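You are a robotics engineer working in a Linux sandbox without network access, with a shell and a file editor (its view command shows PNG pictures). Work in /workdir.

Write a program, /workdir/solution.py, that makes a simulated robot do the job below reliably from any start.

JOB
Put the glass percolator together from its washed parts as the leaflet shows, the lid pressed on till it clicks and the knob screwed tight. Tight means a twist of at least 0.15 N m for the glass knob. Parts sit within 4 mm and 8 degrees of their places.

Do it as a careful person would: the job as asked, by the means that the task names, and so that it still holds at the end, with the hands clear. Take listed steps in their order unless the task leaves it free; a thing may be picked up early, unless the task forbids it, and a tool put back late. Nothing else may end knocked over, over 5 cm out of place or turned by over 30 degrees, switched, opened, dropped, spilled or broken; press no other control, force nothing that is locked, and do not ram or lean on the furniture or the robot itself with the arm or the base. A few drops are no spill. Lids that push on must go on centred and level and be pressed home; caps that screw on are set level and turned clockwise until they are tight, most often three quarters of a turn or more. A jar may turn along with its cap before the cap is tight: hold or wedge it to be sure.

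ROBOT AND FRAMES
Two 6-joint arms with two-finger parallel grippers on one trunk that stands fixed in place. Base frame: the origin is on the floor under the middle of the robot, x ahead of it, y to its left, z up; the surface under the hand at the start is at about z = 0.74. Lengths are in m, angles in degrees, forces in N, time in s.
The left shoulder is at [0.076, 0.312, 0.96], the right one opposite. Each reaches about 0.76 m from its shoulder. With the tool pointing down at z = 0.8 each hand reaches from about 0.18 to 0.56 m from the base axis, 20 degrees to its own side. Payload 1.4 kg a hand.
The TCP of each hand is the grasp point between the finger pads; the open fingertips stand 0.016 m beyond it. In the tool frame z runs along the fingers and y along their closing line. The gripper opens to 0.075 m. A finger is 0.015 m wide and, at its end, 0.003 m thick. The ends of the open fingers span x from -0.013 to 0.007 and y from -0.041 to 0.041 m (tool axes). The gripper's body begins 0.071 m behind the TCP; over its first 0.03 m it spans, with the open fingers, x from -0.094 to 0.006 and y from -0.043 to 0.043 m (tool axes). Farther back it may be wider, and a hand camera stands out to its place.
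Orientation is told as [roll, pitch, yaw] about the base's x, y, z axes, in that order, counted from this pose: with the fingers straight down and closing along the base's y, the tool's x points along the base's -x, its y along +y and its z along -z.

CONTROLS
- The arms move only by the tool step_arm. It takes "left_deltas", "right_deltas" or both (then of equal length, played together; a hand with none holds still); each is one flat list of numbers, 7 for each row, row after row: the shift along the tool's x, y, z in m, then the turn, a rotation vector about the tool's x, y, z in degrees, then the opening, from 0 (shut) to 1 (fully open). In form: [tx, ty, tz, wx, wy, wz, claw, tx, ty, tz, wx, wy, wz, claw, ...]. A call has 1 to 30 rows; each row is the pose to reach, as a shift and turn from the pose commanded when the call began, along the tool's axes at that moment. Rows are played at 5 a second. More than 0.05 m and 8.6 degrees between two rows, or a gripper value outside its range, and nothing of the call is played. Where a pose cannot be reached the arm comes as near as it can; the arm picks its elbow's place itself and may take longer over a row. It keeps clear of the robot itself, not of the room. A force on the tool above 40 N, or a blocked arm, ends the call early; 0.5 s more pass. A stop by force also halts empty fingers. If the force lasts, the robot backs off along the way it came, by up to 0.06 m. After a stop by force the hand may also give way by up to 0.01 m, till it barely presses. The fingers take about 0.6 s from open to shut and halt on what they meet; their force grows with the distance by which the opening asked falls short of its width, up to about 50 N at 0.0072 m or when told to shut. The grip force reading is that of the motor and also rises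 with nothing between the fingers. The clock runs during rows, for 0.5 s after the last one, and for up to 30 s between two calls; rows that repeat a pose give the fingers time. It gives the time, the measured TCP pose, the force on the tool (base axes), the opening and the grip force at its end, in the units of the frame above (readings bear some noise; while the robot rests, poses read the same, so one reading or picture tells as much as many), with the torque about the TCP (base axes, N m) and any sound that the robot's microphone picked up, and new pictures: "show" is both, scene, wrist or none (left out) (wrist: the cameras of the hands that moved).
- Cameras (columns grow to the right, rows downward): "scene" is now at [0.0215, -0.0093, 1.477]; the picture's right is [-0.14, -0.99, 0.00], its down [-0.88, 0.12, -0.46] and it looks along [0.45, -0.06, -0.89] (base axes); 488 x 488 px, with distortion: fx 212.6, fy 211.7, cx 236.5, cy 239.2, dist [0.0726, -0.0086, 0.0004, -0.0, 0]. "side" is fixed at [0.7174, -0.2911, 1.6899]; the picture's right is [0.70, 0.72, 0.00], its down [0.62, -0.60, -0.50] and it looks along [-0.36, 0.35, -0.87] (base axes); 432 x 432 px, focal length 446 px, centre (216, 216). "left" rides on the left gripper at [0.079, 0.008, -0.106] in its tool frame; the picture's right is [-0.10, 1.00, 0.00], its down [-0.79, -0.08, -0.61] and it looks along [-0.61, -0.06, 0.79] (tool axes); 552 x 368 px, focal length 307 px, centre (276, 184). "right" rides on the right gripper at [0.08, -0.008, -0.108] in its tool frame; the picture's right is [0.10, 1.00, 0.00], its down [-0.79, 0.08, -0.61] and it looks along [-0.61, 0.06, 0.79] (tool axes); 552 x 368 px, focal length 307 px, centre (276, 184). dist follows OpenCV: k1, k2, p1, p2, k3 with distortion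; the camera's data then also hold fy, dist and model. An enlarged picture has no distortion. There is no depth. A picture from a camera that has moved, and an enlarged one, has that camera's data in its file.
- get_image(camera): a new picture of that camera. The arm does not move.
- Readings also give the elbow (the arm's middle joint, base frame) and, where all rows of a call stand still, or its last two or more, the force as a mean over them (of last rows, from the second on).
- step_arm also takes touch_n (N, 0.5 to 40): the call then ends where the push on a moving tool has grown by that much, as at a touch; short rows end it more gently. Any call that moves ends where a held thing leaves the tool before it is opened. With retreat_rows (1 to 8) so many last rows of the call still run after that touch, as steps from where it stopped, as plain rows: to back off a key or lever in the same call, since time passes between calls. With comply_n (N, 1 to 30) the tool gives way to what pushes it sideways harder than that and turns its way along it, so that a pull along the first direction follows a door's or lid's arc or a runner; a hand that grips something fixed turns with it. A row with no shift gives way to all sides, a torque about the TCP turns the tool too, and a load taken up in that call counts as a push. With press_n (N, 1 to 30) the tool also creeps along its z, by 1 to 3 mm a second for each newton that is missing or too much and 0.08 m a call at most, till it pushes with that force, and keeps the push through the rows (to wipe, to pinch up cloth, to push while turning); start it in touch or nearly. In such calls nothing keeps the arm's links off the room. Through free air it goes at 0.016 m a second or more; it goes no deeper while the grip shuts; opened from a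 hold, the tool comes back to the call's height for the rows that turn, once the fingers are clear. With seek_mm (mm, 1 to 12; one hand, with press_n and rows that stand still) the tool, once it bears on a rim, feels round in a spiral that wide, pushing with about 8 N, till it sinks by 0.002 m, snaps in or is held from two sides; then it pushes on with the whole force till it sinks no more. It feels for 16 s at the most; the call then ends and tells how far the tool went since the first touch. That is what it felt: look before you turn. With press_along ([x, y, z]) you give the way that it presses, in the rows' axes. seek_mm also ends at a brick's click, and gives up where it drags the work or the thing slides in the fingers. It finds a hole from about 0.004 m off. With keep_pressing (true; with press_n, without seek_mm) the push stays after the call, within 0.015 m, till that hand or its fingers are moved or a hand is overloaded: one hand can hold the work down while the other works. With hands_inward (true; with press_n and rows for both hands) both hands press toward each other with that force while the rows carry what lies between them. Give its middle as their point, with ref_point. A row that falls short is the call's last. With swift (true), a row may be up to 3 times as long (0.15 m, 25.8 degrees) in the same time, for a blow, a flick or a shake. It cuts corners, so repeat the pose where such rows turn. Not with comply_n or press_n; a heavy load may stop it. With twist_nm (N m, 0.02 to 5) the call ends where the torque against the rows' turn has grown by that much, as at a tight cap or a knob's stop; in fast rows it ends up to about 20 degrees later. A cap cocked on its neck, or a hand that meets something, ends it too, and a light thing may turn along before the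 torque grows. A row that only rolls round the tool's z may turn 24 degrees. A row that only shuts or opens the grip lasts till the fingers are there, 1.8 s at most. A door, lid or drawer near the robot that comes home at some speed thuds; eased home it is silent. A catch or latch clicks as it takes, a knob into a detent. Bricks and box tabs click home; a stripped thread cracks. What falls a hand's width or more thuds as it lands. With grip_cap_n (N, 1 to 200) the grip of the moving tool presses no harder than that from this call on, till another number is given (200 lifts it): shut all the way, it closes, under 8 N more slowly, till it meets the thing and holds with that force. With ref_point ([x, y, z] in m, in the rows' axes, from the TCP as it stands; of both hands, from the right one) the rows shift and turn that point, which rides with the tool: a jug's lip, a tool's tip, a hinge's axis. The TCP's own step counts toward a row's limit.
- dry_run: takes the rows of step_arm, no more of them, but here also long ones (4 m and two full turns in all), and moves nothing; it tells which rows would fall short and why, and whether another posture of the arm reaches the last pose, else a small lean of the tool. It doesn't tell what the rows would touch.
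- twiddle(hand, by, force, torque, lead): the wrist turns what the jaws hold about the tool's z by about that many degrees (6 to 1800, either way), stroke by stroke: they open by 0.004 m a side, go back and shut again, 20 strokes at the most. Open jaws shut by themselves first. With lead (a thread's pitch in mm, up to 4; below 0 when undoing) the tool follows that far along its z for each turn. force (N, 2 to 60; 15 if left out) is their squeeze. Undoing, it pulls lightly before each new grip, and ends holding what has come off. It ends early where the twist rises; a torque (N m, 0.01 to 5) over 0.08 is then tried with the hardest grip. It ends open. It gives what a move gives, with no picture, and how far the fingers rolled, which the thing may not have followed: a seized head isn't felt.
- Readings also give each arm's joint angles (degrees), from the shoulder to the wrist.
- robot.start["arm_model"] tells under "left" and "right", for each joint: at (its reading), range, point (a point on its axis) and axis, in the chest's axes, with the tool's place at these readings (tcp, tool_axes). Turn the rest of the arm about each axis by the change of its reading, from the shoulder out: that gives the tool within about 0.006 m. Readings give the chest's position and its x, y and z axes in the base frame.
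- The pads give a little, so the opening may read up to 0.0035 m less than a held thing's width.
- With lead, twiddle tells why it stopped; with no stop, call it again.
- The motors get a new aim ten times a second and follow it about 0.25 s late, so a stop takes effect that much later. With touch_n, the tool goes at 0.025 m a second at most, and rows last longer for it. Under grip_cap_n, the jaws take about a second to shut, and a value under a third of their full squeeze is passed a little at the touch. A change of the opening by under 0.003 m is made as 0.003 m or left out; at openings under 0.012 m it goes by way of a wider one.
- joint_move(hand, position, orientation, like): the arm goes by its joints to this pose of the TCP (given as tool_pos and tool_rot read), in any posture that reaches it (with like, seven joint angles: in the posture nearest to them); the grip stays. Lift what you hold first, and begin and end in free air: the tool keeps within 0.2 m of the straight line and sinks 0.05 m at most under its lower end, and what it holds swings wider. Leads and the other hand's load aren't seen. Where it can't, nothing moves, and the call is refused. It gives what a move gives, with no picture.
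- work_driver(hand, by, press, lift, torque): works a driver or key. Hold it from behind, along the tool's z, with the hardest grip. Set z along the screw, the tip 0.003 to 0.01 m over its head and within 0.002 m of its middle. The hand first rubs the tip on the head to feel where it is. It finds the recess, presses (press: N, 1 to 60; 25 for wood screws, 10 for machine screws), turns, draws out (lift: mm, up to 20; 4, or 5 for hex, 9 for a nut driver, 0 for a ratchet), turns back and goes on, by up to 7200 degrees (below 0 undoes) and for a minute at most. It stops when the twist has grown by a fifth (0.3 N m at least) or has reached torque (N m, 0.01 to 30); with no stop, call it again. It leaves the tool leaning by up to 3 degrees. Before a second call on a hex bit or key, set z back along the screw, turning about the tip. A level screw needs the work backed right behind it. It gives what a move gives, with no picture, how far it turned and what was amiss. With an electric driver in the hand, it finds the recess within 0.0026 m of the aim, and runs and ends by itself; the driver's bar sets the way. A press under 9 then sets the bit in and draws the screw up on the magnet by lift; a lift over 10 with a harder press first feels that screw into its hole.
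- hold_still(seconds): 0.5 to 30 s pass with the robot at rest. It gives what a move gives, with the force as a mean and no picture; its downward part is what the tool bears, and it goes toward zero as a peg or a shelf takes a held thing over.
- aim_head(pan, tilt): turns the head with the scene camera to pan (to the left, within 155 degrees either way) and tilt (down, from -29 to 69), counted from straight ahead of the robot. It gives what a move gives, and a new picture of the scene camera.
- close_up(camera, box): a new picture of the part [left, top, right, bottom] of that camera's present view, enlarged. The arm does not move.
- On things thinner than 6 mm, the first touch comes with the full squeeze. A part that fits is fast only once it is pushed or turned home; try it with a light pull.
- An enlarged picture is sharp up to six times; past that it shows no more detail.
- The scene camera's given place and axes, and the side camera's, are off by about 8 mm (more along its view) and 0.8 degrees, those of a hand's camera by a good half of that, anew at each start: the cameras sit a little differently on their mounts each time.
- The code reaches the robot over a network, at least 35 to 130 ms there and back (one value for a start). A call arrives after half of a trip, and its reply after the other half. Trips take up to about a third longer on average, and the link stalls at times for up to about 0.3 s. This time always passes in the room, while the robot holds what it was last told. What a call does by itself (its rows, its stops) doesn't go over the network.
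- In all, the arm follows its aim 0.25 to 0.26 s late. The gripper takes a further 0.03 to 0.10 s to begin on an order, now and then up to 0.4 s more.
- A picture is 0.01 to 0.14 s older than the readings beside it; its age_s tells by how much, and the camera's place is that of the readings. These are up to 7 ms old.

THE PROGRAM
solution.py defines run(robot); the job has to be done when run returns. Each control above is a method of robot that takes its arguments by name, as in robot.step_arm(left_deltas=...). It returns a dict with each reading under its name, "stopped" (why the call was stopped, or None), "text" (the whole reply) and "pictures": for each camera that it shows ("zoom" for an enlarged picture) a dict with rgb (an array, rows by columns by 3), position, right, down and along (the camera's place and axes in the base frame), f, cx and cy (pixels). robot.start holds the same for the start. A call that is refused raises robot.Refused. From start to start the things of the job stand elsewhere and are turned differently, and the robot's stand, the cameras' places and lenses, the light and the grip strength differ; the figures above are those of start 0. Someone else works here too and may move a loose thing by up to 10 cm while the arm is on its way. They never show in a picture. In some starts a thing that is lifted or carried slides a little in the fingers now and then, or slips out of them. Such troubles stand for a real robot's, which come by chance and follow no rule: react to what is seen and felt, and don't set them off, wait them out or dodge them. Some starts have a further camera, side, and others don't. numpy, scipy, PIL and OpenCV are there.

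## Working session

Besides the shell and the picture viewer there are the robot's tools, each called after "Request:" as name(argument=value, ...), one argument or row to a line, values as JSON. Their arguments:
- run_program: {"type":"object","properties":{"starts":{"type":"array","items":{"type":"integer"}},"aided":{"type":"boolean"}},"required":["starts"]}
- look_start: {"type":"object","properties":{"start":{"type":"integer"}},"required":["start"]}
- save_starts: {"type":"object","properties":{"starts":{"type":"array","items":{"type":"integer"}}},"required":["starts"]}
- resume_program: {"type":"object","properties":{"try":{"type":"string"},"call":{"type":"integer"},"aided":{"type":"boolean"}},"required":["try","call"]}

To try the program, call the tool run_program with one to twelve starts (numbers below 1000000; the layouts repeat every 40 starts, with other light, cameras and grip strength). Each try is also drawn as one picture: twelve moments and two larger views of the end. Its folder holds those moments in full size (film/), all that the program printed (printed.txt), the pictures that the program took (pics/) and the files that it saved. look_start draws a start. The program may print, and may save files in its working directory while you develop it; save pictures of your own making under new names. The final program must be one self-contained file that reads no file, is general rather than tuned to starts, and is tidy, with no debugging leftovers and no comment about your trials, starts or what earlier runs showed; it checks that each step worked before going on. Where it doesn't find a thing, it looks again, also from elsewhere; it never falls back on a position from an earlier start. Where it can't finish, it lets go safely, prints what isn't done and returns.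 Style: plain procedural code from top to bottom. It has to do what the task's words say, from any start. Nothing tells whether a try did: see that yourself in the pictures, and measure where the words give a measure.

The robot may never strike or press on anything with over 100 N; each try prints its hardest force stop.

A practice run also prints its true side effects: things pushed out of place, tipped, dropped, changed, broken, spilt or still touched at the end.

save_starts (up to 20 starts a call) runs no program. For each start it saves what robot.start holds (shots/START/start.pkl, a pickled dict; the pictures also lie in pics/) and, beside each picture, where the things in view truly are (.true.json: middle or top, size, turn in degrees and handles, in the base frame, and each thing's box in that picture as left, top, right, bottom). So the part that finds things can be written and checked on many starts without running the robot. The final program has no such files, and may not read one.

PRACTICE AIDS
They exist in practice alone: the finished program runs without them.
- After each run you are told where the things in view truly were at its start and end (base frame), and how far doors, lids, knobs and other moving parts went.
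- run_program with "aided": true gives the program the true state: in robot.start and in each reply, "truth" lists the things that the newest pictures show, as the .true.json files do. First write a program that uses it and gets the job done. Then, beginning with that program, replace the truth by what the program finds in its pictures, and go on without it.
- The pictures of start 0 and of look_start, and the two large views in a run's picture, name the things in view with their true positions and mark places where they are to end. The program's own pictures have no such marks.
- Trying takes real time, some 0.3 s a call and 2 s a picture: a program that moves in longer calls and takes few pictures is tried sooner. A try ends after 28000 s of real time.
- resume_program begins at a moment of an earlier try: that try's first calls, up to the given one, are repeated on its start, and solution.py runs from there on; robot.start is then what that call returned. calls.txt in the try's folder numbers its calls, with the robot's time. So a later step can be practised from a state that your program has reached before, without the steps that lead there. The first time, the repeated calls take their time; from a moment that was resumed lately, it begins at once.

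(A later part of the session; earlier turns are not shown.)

```bash
cd /workdir; cat src/x_dev.py; cat dev/pv.py; cat dev/sv.py; cat dev/rt.py; cat dev/build.sh; ls dev runs
```

```text
import pickle, time
LOGF=open('log.txt','w')
def log(*a): print(*a,file=LOGF,flush=True)
PICS=[]; TR={}; T0=time.time(); W={}
np.set_printoptions(precision=2,suppress=True,linewidth=200)
def truth(cam='scene'):
    r=W['robot'].get_image(camera=cam)
    for t in r.get('truth',[]):
        o=TR.get(t['name'])
        if o and t['name']!=W.get('name') and t['name'] not in W['world']['stack'] and np.linalg.norm(np.subtract(o['centre'],t['centre']))>0.004: log('  MOVED',W['robot'].n,t['name'],o['centre'],t['centre'],o['yaw'],t['yaw'],t['tilt'])
        TR[t['name']]=t
    return r
def tpose(n):
    t=TR[n]; c=np.array(t['centre']); c[2]=t['foot_top_z'][0]
    if n==POT: c-=0.0118*level(t['yaw'])
    return frame(turn(UP*np.radians(t['yaw'])),c)
def note(what,name,**kw):
    s=' '.join('%s=%s'%(k,np.round(1.0*v,2)) for k,v in kw.items())
    if what not in('line','route','stroke') and (what!='twist' or kw['extra']>0.06 or kw['by']<13):
        arm=W['arm']; r=truth(arm['hand']); PICS.append((what+' '+name,r['pictures'][arm['hand']]['rgb']))
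        if name in TR:
            t=TR[name]; s+=' true-pot %s z %.0f tilt %s'%(1000*(tpose(name)-tpose(POT))[:2,3],1000*(t['foot_top_z'][0]-TABLE),t['tilt'])
        if arm['held']:
            h=tool_pose(arm)@arm['grasp']; s+=' | bel %s'%(1000*(h-W['world']['parts'][POT])[:3,3])
        s+=' F %s'%arm['force'].round(0)
        if name==KNOB and KNOB in TR: s+=' yaws %s'%[TR[n]['yaw'] for n in (KNOB,LID,POT)]
        if what=='twist': PICS.pop()
    elif what=='twist': return
    log(' ',W['robot'].n,what,name.split()[1],s)
def overlay(m,pose,pic):
    pts,uv,normal,seen=outline(m,pose,pic); seen&=in_view(pic,pts,uv); im=(255*(pic["rgb"]/255.)**0.8).astype(np.uint8)
    if seen.any():
        off,st=edge_offsets(pic,uv[seen],normal[seen],2)
        for (u,v),o,s in zip(uv[seen],off,st): cv2.circle(im,(int(u*16),int(v*16)),18,(0,255,0) if s>0.4 and abs(o)<1 else (255,0,255),-1,cv2.LINE_AA,4)
    return im
_snap=snap
def snap(arm,*a):
    W['pic']=_snap(arm,*a); return W['pic']
_look=look
def look(arm,name,pose,aside,solids=()):
    r=_look(arm,name,pose,aside,solids); PICS.append(('%s %.2f'%(name,r[1]),overlay(MODELS[name],r[0],W['pic'])))
    if VERB: log('   look',name,'s%.2f'%r[1],'d',1000*carry(r[0]-pose,MODELS[name]['at'].mean(0)),'tilt',np.degrees(r[0][:2,2]))
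    return r
_ss=see_stacked
def see_stacked(world,arm,name,slack):
    s=_ss(world,arm,name,slack); p=world['stack'][name]; PICS.append(('in %s %.2f'%(name,s),overlay(MODELS[name],world['parts'][POT]@p,W['pic'])))
    if VERB: log('   stacked',name,'s%.2f'%s,'top',1000*world['parts'][POT][:3,:3]@carry(p,UP*SIZE[name][1]),'z %.1f'%(p[2,3]*1000),'tilt',np.degrees(p[:2,2]))
    return s
def setup(robot):
    W['robot']=robot
    arms={h:new_arm(robot,h) for h in HANDS}
    for h,o in zip(HANDS,HANDS[::-1]): arms[h]['other']=arms[o]
    world={'robot':robot,'arms':arms,'parts':{},'boxes':[],'board':None,'stack':{},'no spring':[]}; W['world']=world; W['arm']=arms['left']
    for t in robot.start.get('truth',[]): TR[t['name']]=t
    for a in arms.values():
        ready_arm(a); log('mount',round(find_mount(a),2))
    survey(world)
    return world
_tiles=head_tiles
def head_tiles(robot):
    t=_tiles(robot); truth(); W['ns']=W.get('ns',0)+1
    pickle.dump((t,dict(TR)),open('tiles.pkl' if W['ns']==1 and not RESUME else 'again%d.pkl'%W['ns'],'wb')); return t
_survey=survey
def survey(world):
    _survey(world); log('survey',{n.split()[1]:(1000*(p-tpose(n))[:3,3]).round().tolist() for n,p in world['parts'].items() if n in TR})
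_travel=travel
def travel(world,arm,*a):
    if 'park' not in [f.name for f in __import__('traceback').extract_stack()]: W['arm']=arm
    _travel(world,arm,*a)
_pick=pick
def pick(world,arm,name,*a):
    r=_pick(world,arm,name,*a)
    if r: note('picked',name,grasp=arm['grasp'][:3,3]*1000,open=arm['opening']*1000,pitch=held_pitch(arm),roll=np.degrees(arm['grasp'][1,2]))
    return r
_back=back_off
def back_off(world):
    note('trouble',W['name']); _back(world)
class Count:
    def __init__(s,r): s.r=r; s.n=0; s.start=r.start; s.Refused=r.Refused
    def __getattr__(s,k):
        f=getattr(s.r,k)
        def g(**kw):
            s.n+=1; out=f(**kw)
            if k!='close_up' and k!='get_image' and (out.get('stopped') or re.search('click|thud|crack|sound|hear',out['text'])): log('  !!',s.n,out.get('stopped'),re.findall('.*(?:click|thud|crack|sound|hear).*',out['text']))
            return out
        return g
import re
def save(tag):
    w=W['world']; w['robot']=None
    for a in w['arms'].values(): a['robot']=None; a['reply']={k:v for k,v in a['reply'].items() if k!='pictures'}
    pickle.dump((w,TR,W.get('arm',{}).get('hand'),W.get('yaw')),open('state_%d.pkl'%W['robot'].n,'wb')); log('STATE',W['robot'].n,tag)
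    for a in w['arms'].values(): a['robot']=W['robot']
    w['robot']=W['robot']
def restore(robot):
    import glob
    w,tr,hand,yaw=pickle.load(open(glob.glob('/workdir/runs/%s*/state_%d.pkl'%RESUME)[0],'rb')); TR.update(tr); robot.n=RESUME[1]
    w['robot']=robot; W.update(robot=robot,world=w,arm=w['arms'].get(hand,{}),yaw=yaw)
    for a in w['arms'].values(): a['robot']=robot; a.setdefault('heard','')
    return w
_print=print
def print(*a,**k):
    _print(*a,**k)
    if not k: log('PRINT',W['robot'].n,*a)
def job(world):
    for name in ORDER[:UPTO]:
        if name in world['stack'] and name!=KNOB: continue
        W['name']=name; save(name); finish_step(world,name)
    for a in world['arms'].values(): park(world,a)
    truth(); print('DONE %.0fs'%(time.time()-T0),[(n.split()[1],round(1000*(TR[n]['foot_top_z'][0]-TABLE)),TR[n]['tilt']) for n in ORDER if n in TR])
def run(robot):
    robot=Count(robot)
    world=restore(robot) if RESUME else setup(robot)
    try: job(world)
    except Trouble as e: print('TROUBLE',e)
    finally:
        for a in world['arms'].values(): log(a['hand'],'err',a['error'],'kick',a['kick'].ravel())
        pickle.dump([(t,cv2.imencode('.jpg',i)[1]) for t,i in PICS],open('pics.pkl','wb'))
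UPTO=9; VERB=True; RESUME=None
from lib import *
d=sorted(glob.glob('/workdir/runs/*'))[-1] if sys.argv[1]=='-' else glob.glob('/workdir/runs/'+sys.argv[1]+'*')[0]
P=pickle.load(open(d+'/pics.pkl','rb'))
if len(sys.argv)==2: print(d,[(i,t) for i,(t,_) in enumerate(P)]); sys.exit()
idx=[]
for a in sys.argv[2].split(','):
    if re.match(r'^-?\d+$',a): idx.append(int(a))
    elif re.match(r'^-?\d*:-?\d*$',a): idx+=list(range(len(P)))[slice(*[int(x) if x else None for x in a.split(':')])]
    else: idx+=[i for i,(t,_) in enumerate(P) if re.search(a,t)]
ims=[]
for i in idx:
    im=cv2.imdecode(P[i][1],1)
    if im.shape[1]==552: im=np.ascontiguousarray(im[::-1,::-1])
    cv2.putText(im,'%d %s'%(i,P[i][0]),(4,18),0,0.6,(255,255,0),2); ims.append(im)
n=int(sys.argv[3]) if len(sys.argv)>3 else 4
sheet(ims,'/workdir/tmp/a.png',min(n,len(ims)),min(1,1600/(552*n)))
from lib import *
use('a_head.py','b_arm.py','c_plan.py','d_vision.py','e_eye.py','f_survey.py','g_pick.py','h_place.py')
def logs():
    out={}
    for f in sorted(glob.glob('/workdir/runs/01[23]_*/log.pkl')): out[int(f.split('start')[1].split('/')[0])]=f
    for f in sorted(glob.glob('/workdir/runs/*/tiles.pkl')): out[int(f.split('start')[1].split('/')[0])]=f
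    return out
def get(s):
    f=logs()[s]; d=pickle.load(open(f,'rb'))
    tiles=d[0] if 'tiles' in f else [r['pic'] for r in d[0] if r['tag']=='head tile']
    return tiles,d[1]
def tpose(TR,n):
    t=TR[n]; c=np.array(t['centre']); c[2]=t['foot_top_z'][0]
    if n==POT: c-=0.0118*level(t['yaw'])
    return frame(turn(UP*np.radians(t['yaw'])),c)
def world_of(s):
    c='/workdir/tmp/w%d.pkl'%s
    if os.path.exists(c): return pickle.load(open(c,'rb'))
    tiles,TR=get(s); w={'arms':{},'stack':{},'no spring':[],'pot top':0.15}; map_table(w,from_above(tiles)); pickle.dump((w,TR),open(c,'wb')); return w,TR
from sv import *
use('j_route.py')
import sv
def note(*a,**k): global LAST; LAST=k
class R: pass
def make(s):
    r=R(); r.start=pickle.load(open('/workdir/shots/%d/start.pkl'%s,'rb')); T={}
    for f in glob.glob('/workdir/shots/%d/pics/*.true.json'%s):
        for t in json.load(open(f))['things']: T[t['name']]=t
    arms={h:new_arm(r,h) for h in HANDS}
    for h,o in zip(HANDS,HANDS[::-1]): arms[h]['other']=arms[o]; ready_arm(arms[h])
    if s in logs(): w=world_of(s)[0]
    else: w={'stack':{},'boxes':[],'spots':np.array([[x, y, TABLE] for x in np.arange(0.3, 0.55, 0.03) for y in np.arange(-0.48, 0.5, 0.03)])}
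    w['arms']=arms; w['parts']={n:tpose(T,n) for n in SIZE}; w['board']=tpose(T,'draining board')
    if T[SPRING]['tilt']>45: w['parts'][SPRING]=lying(SPRING,np.r_[T[SPRING]['centre'][:2],TABLE],{22:35,26:135}[s])
    return w
if __name__=='__main__':
  if len(sys.argv)==1: print({n:[round(release_height(n,p),3) for p in PLACE_PITCHES] for n in ORDER[:6]})
  for s in (list(map(int,sys.argv[1:])) or range(28)):
    w=make(s); out=[]; t=time.time()
    for n in ORDER:
        o=n.split()[1][:3]+':'
        for k in range(4):
            try: arm,yaw,pitch,goal=route(w,n)
            except Trouble as e: o+='FAIL'; break
            o+='%s%d(%.0f)'%(arm['hand'][0],pitch,LAST['cost'])
            if goal is None: break
            o+='>'
            w['parts'][n]=upright(goal[0]) if w['parts'][n][2,2]>0.9 or goal[2]!=pitch else lying(n,goal[0],goal[1])
        del w['parts'][n]; w['stack'][n]=np.eye(4); out.append(o)
    print('%2d'%s,'%.0fs'%(time.time()-t),' '.join(out),flush=True)
#!/bin/bash
# build.sh part1 part2 ... : concatenates src files into solution.py
cd /workdir/src; cat "$@" > /workdir/solution.py; python3 -c "import ast;ast.parse(open('/workdir/solution.py').read())"
dev:
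an1.py
b.sh
b2.py
b3.py
b4.py
build.sh
bundle.py
explib.py
explib2.py
finger.py
finger2.py
first.py
geo.py
kcal.py
kcal0.py
kin.py
lib.py
look.py
models.py
o1.py
o2.py
o3.py
o4.py
o5.py
ov.py
plot.py
pv.py
rt.py
show.py
sv.py
t_mount.py
t_truth.py
views.py
vis.py

runs:
002_start0
004_start4
005_start4
006_start4
007_start4
008_start4
008_start6
009_start4
009_start6
010_start4
011_start1
011_start2
012_start4
013_start1
013_start12
013_start14
013_start18
013_start5
013_start7
013_start9
014_start3
015_start3
016_start3
017_start3
018_start3
019_start3
020_start3
021_start3
022_start3
023_start3
024_start3
025_start3
026_start3
027_start3
028_start3
029_start0
029_start10
029_start11
029_start15
029_start20
029_start22
029_start23
029_start26
030_start12
030_start3
030_start4
030_start8
```

```bash
cd /workdir; cat runs/030_start4/log.txt | cut -c1-220 | head -150
```

```text
mount 0.9
mount 0.9
survey {'pot': [5.0, -0.0, 0.0], 'stem': [9.0, 3.0, 0.0], 'spring': [15.0, 5.0, 0.0], 'collar': [11.0, 1.0, 0.0], 'basket': [4.0, -1.0, 0.0], 'filter': [7.0, -3.0, 0.0], 'plate': [9.0, 1.0, 0.0], 'lid': [8.0, -1.0, 0.0],
STATE 20 pump stem
  20 route stem cost=1.06 left=1.0 yaw=-6.23 pitch=-34.0 goal=0.0
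   look pump stem s0.67 d [-1.48 -8.8  10.01] tilt [-5.59  1.31]
   look pump stem s0.63 d [ 2.3  -1.01 -2.12] tilt [-0.38  0.18]
   look pump stem s0.67 d [-0.12  0.34 -0.32] tilt [-0.23  0.24]
   look pump stem s0.22 d [-2.18  0.33 -1.28] tilt [1.39 0.03]
   look pump stem s0.62 d [  0.15  -0.04 -15.3 ] tilt [-0.38  0.24]
  36 picked stem grasp=[ 63.34  -0.39 108.4 ] open=6.9 pitch=-33.04 roll=0.2 true-pot [ 90.01 366.69] z 42 tilt 0 | bel [ 93.16 368.45  43.92] F [ 1. -0. -1.]
   look pump stem s0.51 d [-0.21  0.41  0.22] tilt [ 0.82 -1.13]
   look percolator pot s0.81 d [ 2.25 -4.3   5.19] tilt [-0.05  0.04]
   look pump stem s0.59 d [ 0.04 -0.04 -0.03] tilt [ 0.82 -1.04]
   look percolator pot s0.72 d [ 0.63 -0.93  2.38] tilt [ 0.68 -1.03]
  42 line stem step=[ 0.06 -0.33 -0.94] miss=[0.46 4.03] q=[51.61 45.53 38.21 60.66 90.3   2.6 ]
   look pump stem s0.57 d [ 0.08 -0.04 -0.07] tilt [-0.05  0.04]
   look percolator pot s0.35 d [-2.95  2.69 -0.27] tilt [-0.42  1.54]
PRINT 51 pump stem: the pot is not where it was
  52 trouble stem  true-pot [ 3.01 -3.31] z 131 tilt 1 | bel [  1.16  -1.51 132.3 ] F [ 2. -3.  1.]
   look pump stem s0.56 d [-0.04 -0.01  0.06] tilt [ 1.58 -1.93]
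survey {'pot': [4.0, -0.0, 0.0], 'spring': [16.0, 5.0, 0.0], 'collar': [11.0, 1.0, 0.0], 'basket': [4.0, -1.0, 0.0], 'filter': [7.0, -3.0, 0.0], 'plate': [9.0, 1.0, 0.0], 'lid': [8.0, -1.0, 0.0], 'ring': [6.0, 2.0, 0.0],
   look pump stem s0.52 d [ 0.53 -0.6  -8.49] tilt [0.06 0.43]
   look percolator pot s0.68 d [ 3.83 -5.64  6.85] tilt [-0.3   0.16]
   look pump stem s0.63 d [ 0.02 -0.02  0.06] tilt [-0.3   0.42]
   look percolator pot s0.05 d [ 1.26 -0.77 -7.74] tilt [0.06 0.04]
PRINT 74 pump stem: the pot is not where it was
  75 trouble stem  true-pot [ 2.01 -1.31] z 147 tilt 2 | bel [ -0.18   1.24 142.34] F [-1.  1. -1.]
   look pump stem s0.58 d [ 0.03 -0.08 -0.1 ] tilt [ 1.2 -1.4]
survey {'pot': [4.0, -0.0, 0.0], 'spring': [15.0, 4.0, 0.0], 'collar': [11.0, 1.0, 0.0], 'basket': [4.0, -1.0, 0.0], 'filter': [7.0, -3.0, 0.0], 'plate': [9.0, 1.0, 0.0], 'lid': [8.0, -1.0, 0.0], 'ring': [6.0, 2.0, 0.0],
   look pump stem s0.66 d [ 2.61 -1.66 -2.19] tilt [-1.71  1.06]
  94 down stem  true-pot [ 15.01 171.69] z 0 tilt 2 | bel [ 18.32 175.34  -2.05] F [ 0. -1.  3.]
   look pump stem s0.62 d [-2.46 -1.19  0.35] tilt [-0.85  0.94]
  97 route stem cost=0.0 left=0.0 yaw=44.01 pitch=-22.0 goal=0.0
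   look pump stem s0.15 d [ 2.38 -9.18 -8.11] tilt [0.7  0.67]
PRINT 102 pump stem: the pump stem is not where it was
  103 trouble stem  true-pot [ 17.01 170.69] z 0 tilt 0 F [-1. -1. -1.]
survey {'pot': [5.0, -0.0, 0.0], 'stem': [6.0, 1.0, 0.0], 'spring': [16.0, 5.0, 0.0], 'collar': [11.0, 1.0, 0.0], 'basket': [4.0, -1.0, 0.0], 'filter': [7.0, -3.0, 0.0], 'plate': [9.0, 1.0, 0.0], 'lid': [8.0, -1.0, 0.0],
  118 route stem cost=0.0 left=0.0 yaw=43.47 pitch=-22.0 goal=0.0
   look pump stem s0.37 d [-5.75 -4.72 -4.4 ] tilt [-0.6  -1.88]
   look pump stem s0.65 d [1.36 1.86 1.65] tilt [1.67 1.32]
   look pump stem s0.59 d [-0.48  1.1   0.45] tilt [1.69 1.33]
   look pump stem s0.55 d [-0.21  0.35 -0.41] tilt [2.34 1.57]
  135 picked stem grasp=[ 37.53  -0.08 106.42] open=6.8 pitch=-24.26 roll=0.06 true-pot [ 16.01 169.69] z 55 tilt 1 | bel [ 14.53 171.67  58.08] F [-1.  1.  0.]
   look pump stem s0.62 d [ 0.44  0.41 -0.48] tilt [ 0.52 -0.05]
   look percolator pot s0.65 d [-3.07  7.32 -2.78] tilt [1.79 1.76]
   look pump stem s0.60 d [ 0.03 -0.05  0.02] tilt [ 0.58 -0.22]
   look percolator pot s0.59 d [-2.54 -4.79  2.34] tilt [1.19 0.16]
  141 line stem step=[-0.82  0.02 -0.01] miss=[6.13 0.03] q=[26.89 10.88 92.61 52.12 88.8   1.7 ]
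   look pump stem s0.62 d [ 0.12  0.05 -0.06] tilt [ 1.  -0.1]
   look percolator pot s0.60 d [-0.42  0.76 -0.08] tilt [1.5  0.53]
  144 line stem step=[ 0.09 -0.23 -0.4 ] miss=[0.68 1.72] q=[26.09 10.84 93.02 52.15 88.8   1.8 ]
  147 entered stem ok=1.0 true-pot [-5.99 -5.31] z 128 tilt 1 | bel [ -4.92  -2.95 127.38] F [1. 0. 1.]
  149 lowered stem  true-pot [-2.99  0.69] z 6 tilt 2 | bel [1.75 3.66 6.05] F [ 0. -1. -0.]
  152 released stem  true-pot [ 2.01 -1.31] z 4 tilt 0 F [-0. -0. -0.]
   look percolator pot s0.62 d [ 1.68  1.11 -0.45] tilt [1.36 0.33]
   stacked pump stem s0.52 top [  1.74  -0.53 146.18] z 4.2 tilt [-0.2  -0.36]
STATE 154 basket spring
  154 route spring cost=0.57 left=1.0 yaw=-14.36 pitch=-28.0 goal=0.0
   look basket spring s0.47 d [-9.7   1.67 -0.45] tilt [-0.33 -0.25]
   look basket spring s0.47 d [ 0.52 -0.63 -0.57] tilt [-0.06 -0.46]
   look basket spring s0.57 d [ 0.14 -0.45  0.88] tilt [-0.18  0.2 ]
PRINT 212 basket spring: the basket spring is not in the fingers
  213 trouble spring  true-pot [ 68.01 302.69] z 0 tilt 0 | bel [ 66.29 310.75  32.23] F [1. 0. 0.]
survey {'pot': [4.0, -0.0, 0.0], 'spring': [16.0, 5.0, 0.0], 'collar': [11.0, 1.0, 0.0], 'basket': [4.0, -1.0, 0.0], 'filter': [7.0, -3.0, 0.0], 'plate': [9.0, 1.0, 0.0], 'lid': [8.0, -1.0, 0.0], 'ring': [6.0, 2.0, 0.0],
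  227 route spring cost=0.57 left=1.0 yaw=-14.36 pitch=-28.0 goal=0.0
   look basket spring s0.41 d [-6.74  0.45 -3.38] tilt [-1.14 -0.92]
   look basket spring s0.47 d [-1.66  1.05  2.14] tilt [-0.12  0.01]
   look basket spring s0.48 d [-0.05 -0.32 -0.21] tilt [-0.36 -0.02]
   look basket spring s0.55 d [-0.11  0.01 -0.07] tilt [-1.47  0.17]
  241 picked spring grasp=[ 3.44  0.02 20.01] open=12.6 pitch=-27.03 roll=-0.2 true-pot [ 71.01 302.69] z 49 tilt 1 | bel [ 73.56 309.67  47.89] F [ 0. -0. -0.]
   look basket spring s0.56 d [ 0.32 -0.87 -0.53] tilt [ 0.44 -0.48]
   look percolator pot s0.64 d [-1.89  4.88  0.45] tilt [0.14 0.19]
   stacked pump stem s0.45 top [  1.2   -0.57 146.16] z 4.2 tilt [-0.21 -0.1 ]
   look basket spring s0.46 d [-0.09  0.25  0.15] tilt [-0.05 -0.88]
   look percolator pot s0.63 d [-0.85 -0.41 -0.37] tilt [-0.    0.06]
  249 line spring step=[ 0.25  0.3  -0.3 ] miss=[1.86 1.27] q=[ 50.27  46.47  55.06  48.17  83.18 -11.5 ]
   look basket spring s0.44 d [-0.05  0.06 -0.02] tilt [ 0.27 -1.24]
   look percolator pot s0.62 d [-0.16  0.81 -0.57] tilt [ 0.   -0.03]
  261 line spring step=[-0.02  0.24 -0.26] miss=[0.13 1.1 ] q=[ 50.53  46.39  55.43  47.94  83.29 -11.4 ]
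   look basket spring s0.44 d [ 0.16 -0.27 -0.09] tilt [-0.27 -1.04]
   look percolator pot s0.61 d [ 0.37 -0.19 -0.19] tilt [-0.07 -0.01]
  267 line spring step=[-0.02  0.16 -0.16] miss=[0.18 0.67] q=[ 50.52  46.42  55.56  47.74  83.29 -11.5 ]
   look basket spring s0.45 d [-0.02  0.08  0.07] tilt [-0.7  -0.93]
   look percolator pot s0.62 d [-0.15  0.27  0.46] tilt [-0.04 -0.01]
  271 line spring step=[-0.01  0.13 -0.06] miss=[0.1  0.25] q=[ 50.52  46.33  55.68  47.62  83.29 -11.5 ]
  275 entered spring ok=1.0 true-pot [0.01 0.69] z 141 tilt 2 | bel [ -0.6    0.7  141.04] F [ 0. -0. -0.]
  277 lowered spring  true-pot [ 0.01 -1.31] z 84 tilt 1 | bel [ 1.44 -1.23 83.24] F [ 1. -1.  1.]
  280 released spring  true-pot [ 0.01 -1.31] z 62 tilt 0 F [ 2. -1.  1.]
   look percolator pot s0.59 d [ 0.23  0.12 -0.28] tilt [ 0.09 -0.11]
   stacked pump stem s0.41 top [ -0.68  -0.77 146.12] z 4.1 tilt [-0.13  0.24]
STATE 282 brass collar
  282 route collar cost=0.56 left=1.0 yaw=-18.2 pitch=-28.0 goal=0.0
   look brass collar s0.76 d [-1.56  0.73  3.88] tilt [-1.03  0.21]
   look brass collar s0.67 d [-1.69 -0.64 -0.89] tilt [-0.52 -0.4 ]
   look brass collar s0.61 d [ 0.15  1.44 -0.15] tilt [-0.42 -0.13]
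   look brass collar s0.64 d [ 0.9  -0.36 -0.57] tilt [-1.34  0.29]
  300 picked collar grasp=[ 1.75 -0.05 18.74] open=18.7 pitch=-27.47 roll=-0.07 true-pot [208.01 229.69] z 50 tilt 1 | bel [214.1  228.56  50.66] F [ 2. -1. -0.]
   look brass collar s0.60 d [ 0.04 -0.05 -0.04] tilt [ 0.2  -0.13]
   look percolator pot s0.62 d [ 1.02 -0.04  0.08] tilt [0.39 0.12]
   stacked pump stem s0.48 top [ -0.7   -0.79 146.15] z 4.1 tilt [-0.15  0.11]
   look brass collar s0.56 d [-0.01 -0.1  -0.05] tilt [-0.33 -0.66]
   look percolator pot s0.62 d [-1.95 -1.3   0.04] tilt [0.11 0.  ]
  307 line collar step=[ 0.36  0.65 -0.45] miss=[2.72 1.92] q=[ 50.46  44.51  58.69  45.59  83.61 -10.8 ]
   look brass collar s0.57 d [-0.06  0.24  0.13] tilt [-0.64 -0.28]
   look percolator pot s0.62 d [1.   0.77 0.03] tilt [ 0.07 -0.04]
  314 line collar step=[-0.09  0.68  0.08] miss=[0.7  0.35] q=[ 50.82  44.56  58.58  45.1   83.69 -10.8 ]
   look brass collar s0.56 d [-0.04  0.09  0.05] tilt [-0.54 -0.46]
   look percolator pot s0.62 d [ 0.07  0.21 -0.24] tilt [ 0.08 -0.07]
  318 line collar step=[-0.03  0.64 -0.04] miss=[0.19 0.19] q=[ 50.74  44.57  58.69  45.11  83.69 -10.8 ]
  323 entered collar ok=1.0 true-pot [-1.99 -0.31] z 136 tilt 2 | bel [ -2.74  -0.25 136.06] F [ 2. -2.  1.]
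  325 lowered collar  true-pot [-0.99 -2.31] z 86 tilt 0 | bel [-1.09 -0.96 86.14] F [-1.  2. -2.]
  328 released collar  true-pot [-0.99 -2.31] z 80 tilt 0 F [-2.  2. -2.]
   look percolator pot s0.60 d [-0.36  0.16 -0.3 ] tilt [ 0.25 -0.17]
   stacked pump stem s0.38 top [ -1.18  -0.97 146.1 ] z 4.1 tilt [-0.1  0.1]
   stacked brass collar s0.78 top [-1.9  -0.32 90.27] z 81.3 tilt [ 0.52 -0.02]
STATE 331 coffee basket
  331 route basket cost=0.02 left=0.0 yaw=-7.71 pitch=-22.0 goal=0.0
   look coffee basket s0.77 d [0.45 9.61 0.3 ] tilt [ 1.52 -0.55]
   look coffee basket s0.75 d [ 0.4  -0.43 -0.11] tilt [ 0.49 -0.22]
   look coffee basket s0.69 d [0.29 0.26 0.09] tilt [ 0.59 -0.2 ]
   look coffee basket s0.78 d [-0.    0.04  0.04] tilt [ 0.63 -0.05]
  351 picked basket grasp=[10.82  0.17 38.79] open=11.7 pitch=-22.42 roll=-0.22 true-pot [  52.01 -234.31] z 46 tilt 0 | bel [  53.61 -236.09   48.64] F [-1.  0.  0.]
   look coffee basket s0.71 d [-0.05 -0.02  0.02] tilt [-0.1  0.6]
   look percolator pot s0.54 d [ 1.68 -3.97  3.67] tilt [0.46 0.1 ]
   stacked pump stem s0.53 top [ -1.12  -0.6  146.  ] z 4.0 tilt [-0.19  0.31]
   look coffee basket s0.73 d [-0.02 -0.02  0.02] tilt [-0.08  0.36]
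   look percolator pot s0.51 d [-1.2  -0.72 -0.9 ] tilt [-0.38  0.16]
  358 line basket step=[0.04 1.01 0.34] miss=[0.27 1.47] q=[26.48 16.55 96.68 45.41 88.41 -1.1 ]
   look coffee basket s0.74 d [ 0.02  0.01 -0.01] tilt [0.11 0.64]
   look percolator pot s0.53 d [ 0.17 -0.35  0.06] tilt [-0.13  0.11]
  364 line basket step=[0.04 1.02 0.06] miss=[0.33 0.28] q=[26.48 16.59 96.59 45.79 88.51 -1.2 ]
  367 entered basket ok=1.0 true-pot [-0.99 -2.31] z 138 tilt 2 | bel [ -1.81  -1.08 139.55] F [-2. -1. -1.]
  369 lowered basket  true-pot [-0.99 -1.31] z 89 tilt 0 | bel [-0.03 -0.75 88.83] F [-1. -0. -0.]
  372 released basket  true-pot [-0.99 -1.31] z 89 tilt 0 F [ 1.  1. -0.]
   look percolator pot s0.58 d [ 0.19 -0.23  0.2 ] tilt [-0.05  0.32]
   stacked pump stem s0.50 top [ -1.07  -0.45 146.08] z 4.1 tilt [-0.03  0.44]
   stacked coffee basket s0.63 top [ -1.43  -0.65 124.78] z 88.8 tilt [ 0.49 -0.26]
STATE 375 mesh filter
  375 route filter cost=0.32 left=0.0 yaw=-20.63 pitch=-22.0 goal=0.0
   look mesh filter s0.94 d [-2.66  5.66  4.15] tilt [ 0.12 -0.1 ]
   look mesh filter s0.83 d [ 0.72  2.   -0.01] tilt [ 0.4  -0.08]
   look mesh filter s0.86 d [ 0.23 -0.11  0.2 ] tilt [ 0.34 -0.02]
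   look mesh filter s0.80 d [-0.09  0.13  0.16] tilt [ 0.59 -0.32]
  400 picked filter grasp=[ 4.9   0.08 24.57] open=19.9 pitch=-21.71 roll=0.01 true-pot [ 168.01 -374.31] z 39 tilt 0 | bel [ 169.97 -372.76   40.65] F [-0.  0. -1.]
   look mesh filter s0.78 d [ 0.05 -0.   -0.04] tilt [0.06 0.43]
   look percolator pot s0.59 d [ 3.3  -0.35 -0.52] tilt [-0.09  0.18]
   stacked pump stem s0.45 top [ -1.03  -0.51 146.03] z 4.0 tilt [-0.1   0.38]
   look mesh filter s0.79 d [-0.01 -0.01  0.04] tilt [0.03 0.34]
   look percolator pot s0.56 d [-0.84  0.01  0.67] tilt [-0.28  0.16]
```

```bash
cd /workdir; sed -n 120,215p runs/030_start4/calls.txt | cut -c1-200; ls runs/030_start4
```

```text
120 203.5 s step_arm
121 203.6 s close_up
122 206.5 s step_arm
123 206.6 s close_up
124 208.3 s step_arm
125 209.5 s step_arm
126 210.7 s step_arm
127 211.9 s step_arm
128 213.1 s step_arm
129 213.2 s close_up
130 214.5 s step_arm
131 215.6 s step_arm
132 217.4 s step_arm
133 219.4 s step_arm
134 219.4 s close_up
135 219.6 s get_image
136 224.3 s step_arm
137 224.4 s close_up
138 224.6 s close_up
139 227.2 s step_arm
140 227.2 s close_up
141 227.4 s close_up
142 228.7 s step_arm
143 228.8 s close_up
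144 229.0 s close_up
145 230.9 s step_arm
146 231.7 s step_arm
147 231.7 s get_image
148 237.1 s step_arm
149 237.2 s get_image
150 238.3 s step_arm
151 240.9 s step_arm
152 241.0 s get_image
153 241.0 s close_up
154 241.3 s close_up
155 248.2 s step_arm
156 249.8 s step_arm
157 256.4 s step_arm
158 257.9 s step_arm
159 258.0 s close_up
160 261.2 s step_arm
161 261.3 s close_up
162 263.6 s step_arm
163 264.8 s step_arm
164 266.0 s step_arm
165 267.2 s step_arm
166 268.4 s step_arm
167 269.6 s step_arm
168 270.7 s step_arm
169 271.9 s step_arm
170 273.0 s step_arm
171 274.2 s step_arm
172 275.4 s step_arm
173 276.7 s step_arm
174 277.9 s step_arm
175 279.1 s step_arm
176 280.2 s step_arm
177 281.4 s step_arm
178 282.5 s step_arm
179 283.7 s step_arm
180 284.9 s step_arm
181 286.0 s step_arm
182 287.2 s step_arm
183 288.8 s step_arm
184 289.9 s step_arm
185 291.1 s step_arm
186 292.3 s step_arm
187 293.4 s step_arm
188 294.6 s step_arm
189 295.8 s step_arm
190 296.9 s step_arm
191 298.1 s step_arm
192 299.2 s step_arm
193 299.3 s close_up
194 301.6 s step_arm
195 302.7 s step_arm
196 303.9 s step_arm
197 305.0 s step_arm
198 306.2 s step_arm
199 307.4 s step_arm
200 308.5 s step_arm
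201 309.7 s step_arm
202 310.9 s step_arm
203 312.0 s step_arm
204 313.2 s step_arm
205 314.4 s step_arm
206 315.5 s step_arm
207 317.1 s step_arm
208 318.2 s step_arm
209 319.4 s step_arm
210 320.6 s step_arm
211 322.3 s step_arm
212 325.5 s step_arm
213 325.6 s get_image
214 329.7 s step_arm
215 330.9 s step_arm
again2.pkl
again3.pkl
again4.pkl
again5.pkl
again6.pkl
again7.pkl
again8.pkl
calls.txt
film
film.png
log.txt
pics
pics.pkl
printed.txt
solution.py
state_154.pkl
state_20.pkl
state_282.pkl
state_331.pkl
state_375.pkl
state_441.pkl
state_483.pkl
state_519.pkl
state_562.pkl
tiles.pkl
```

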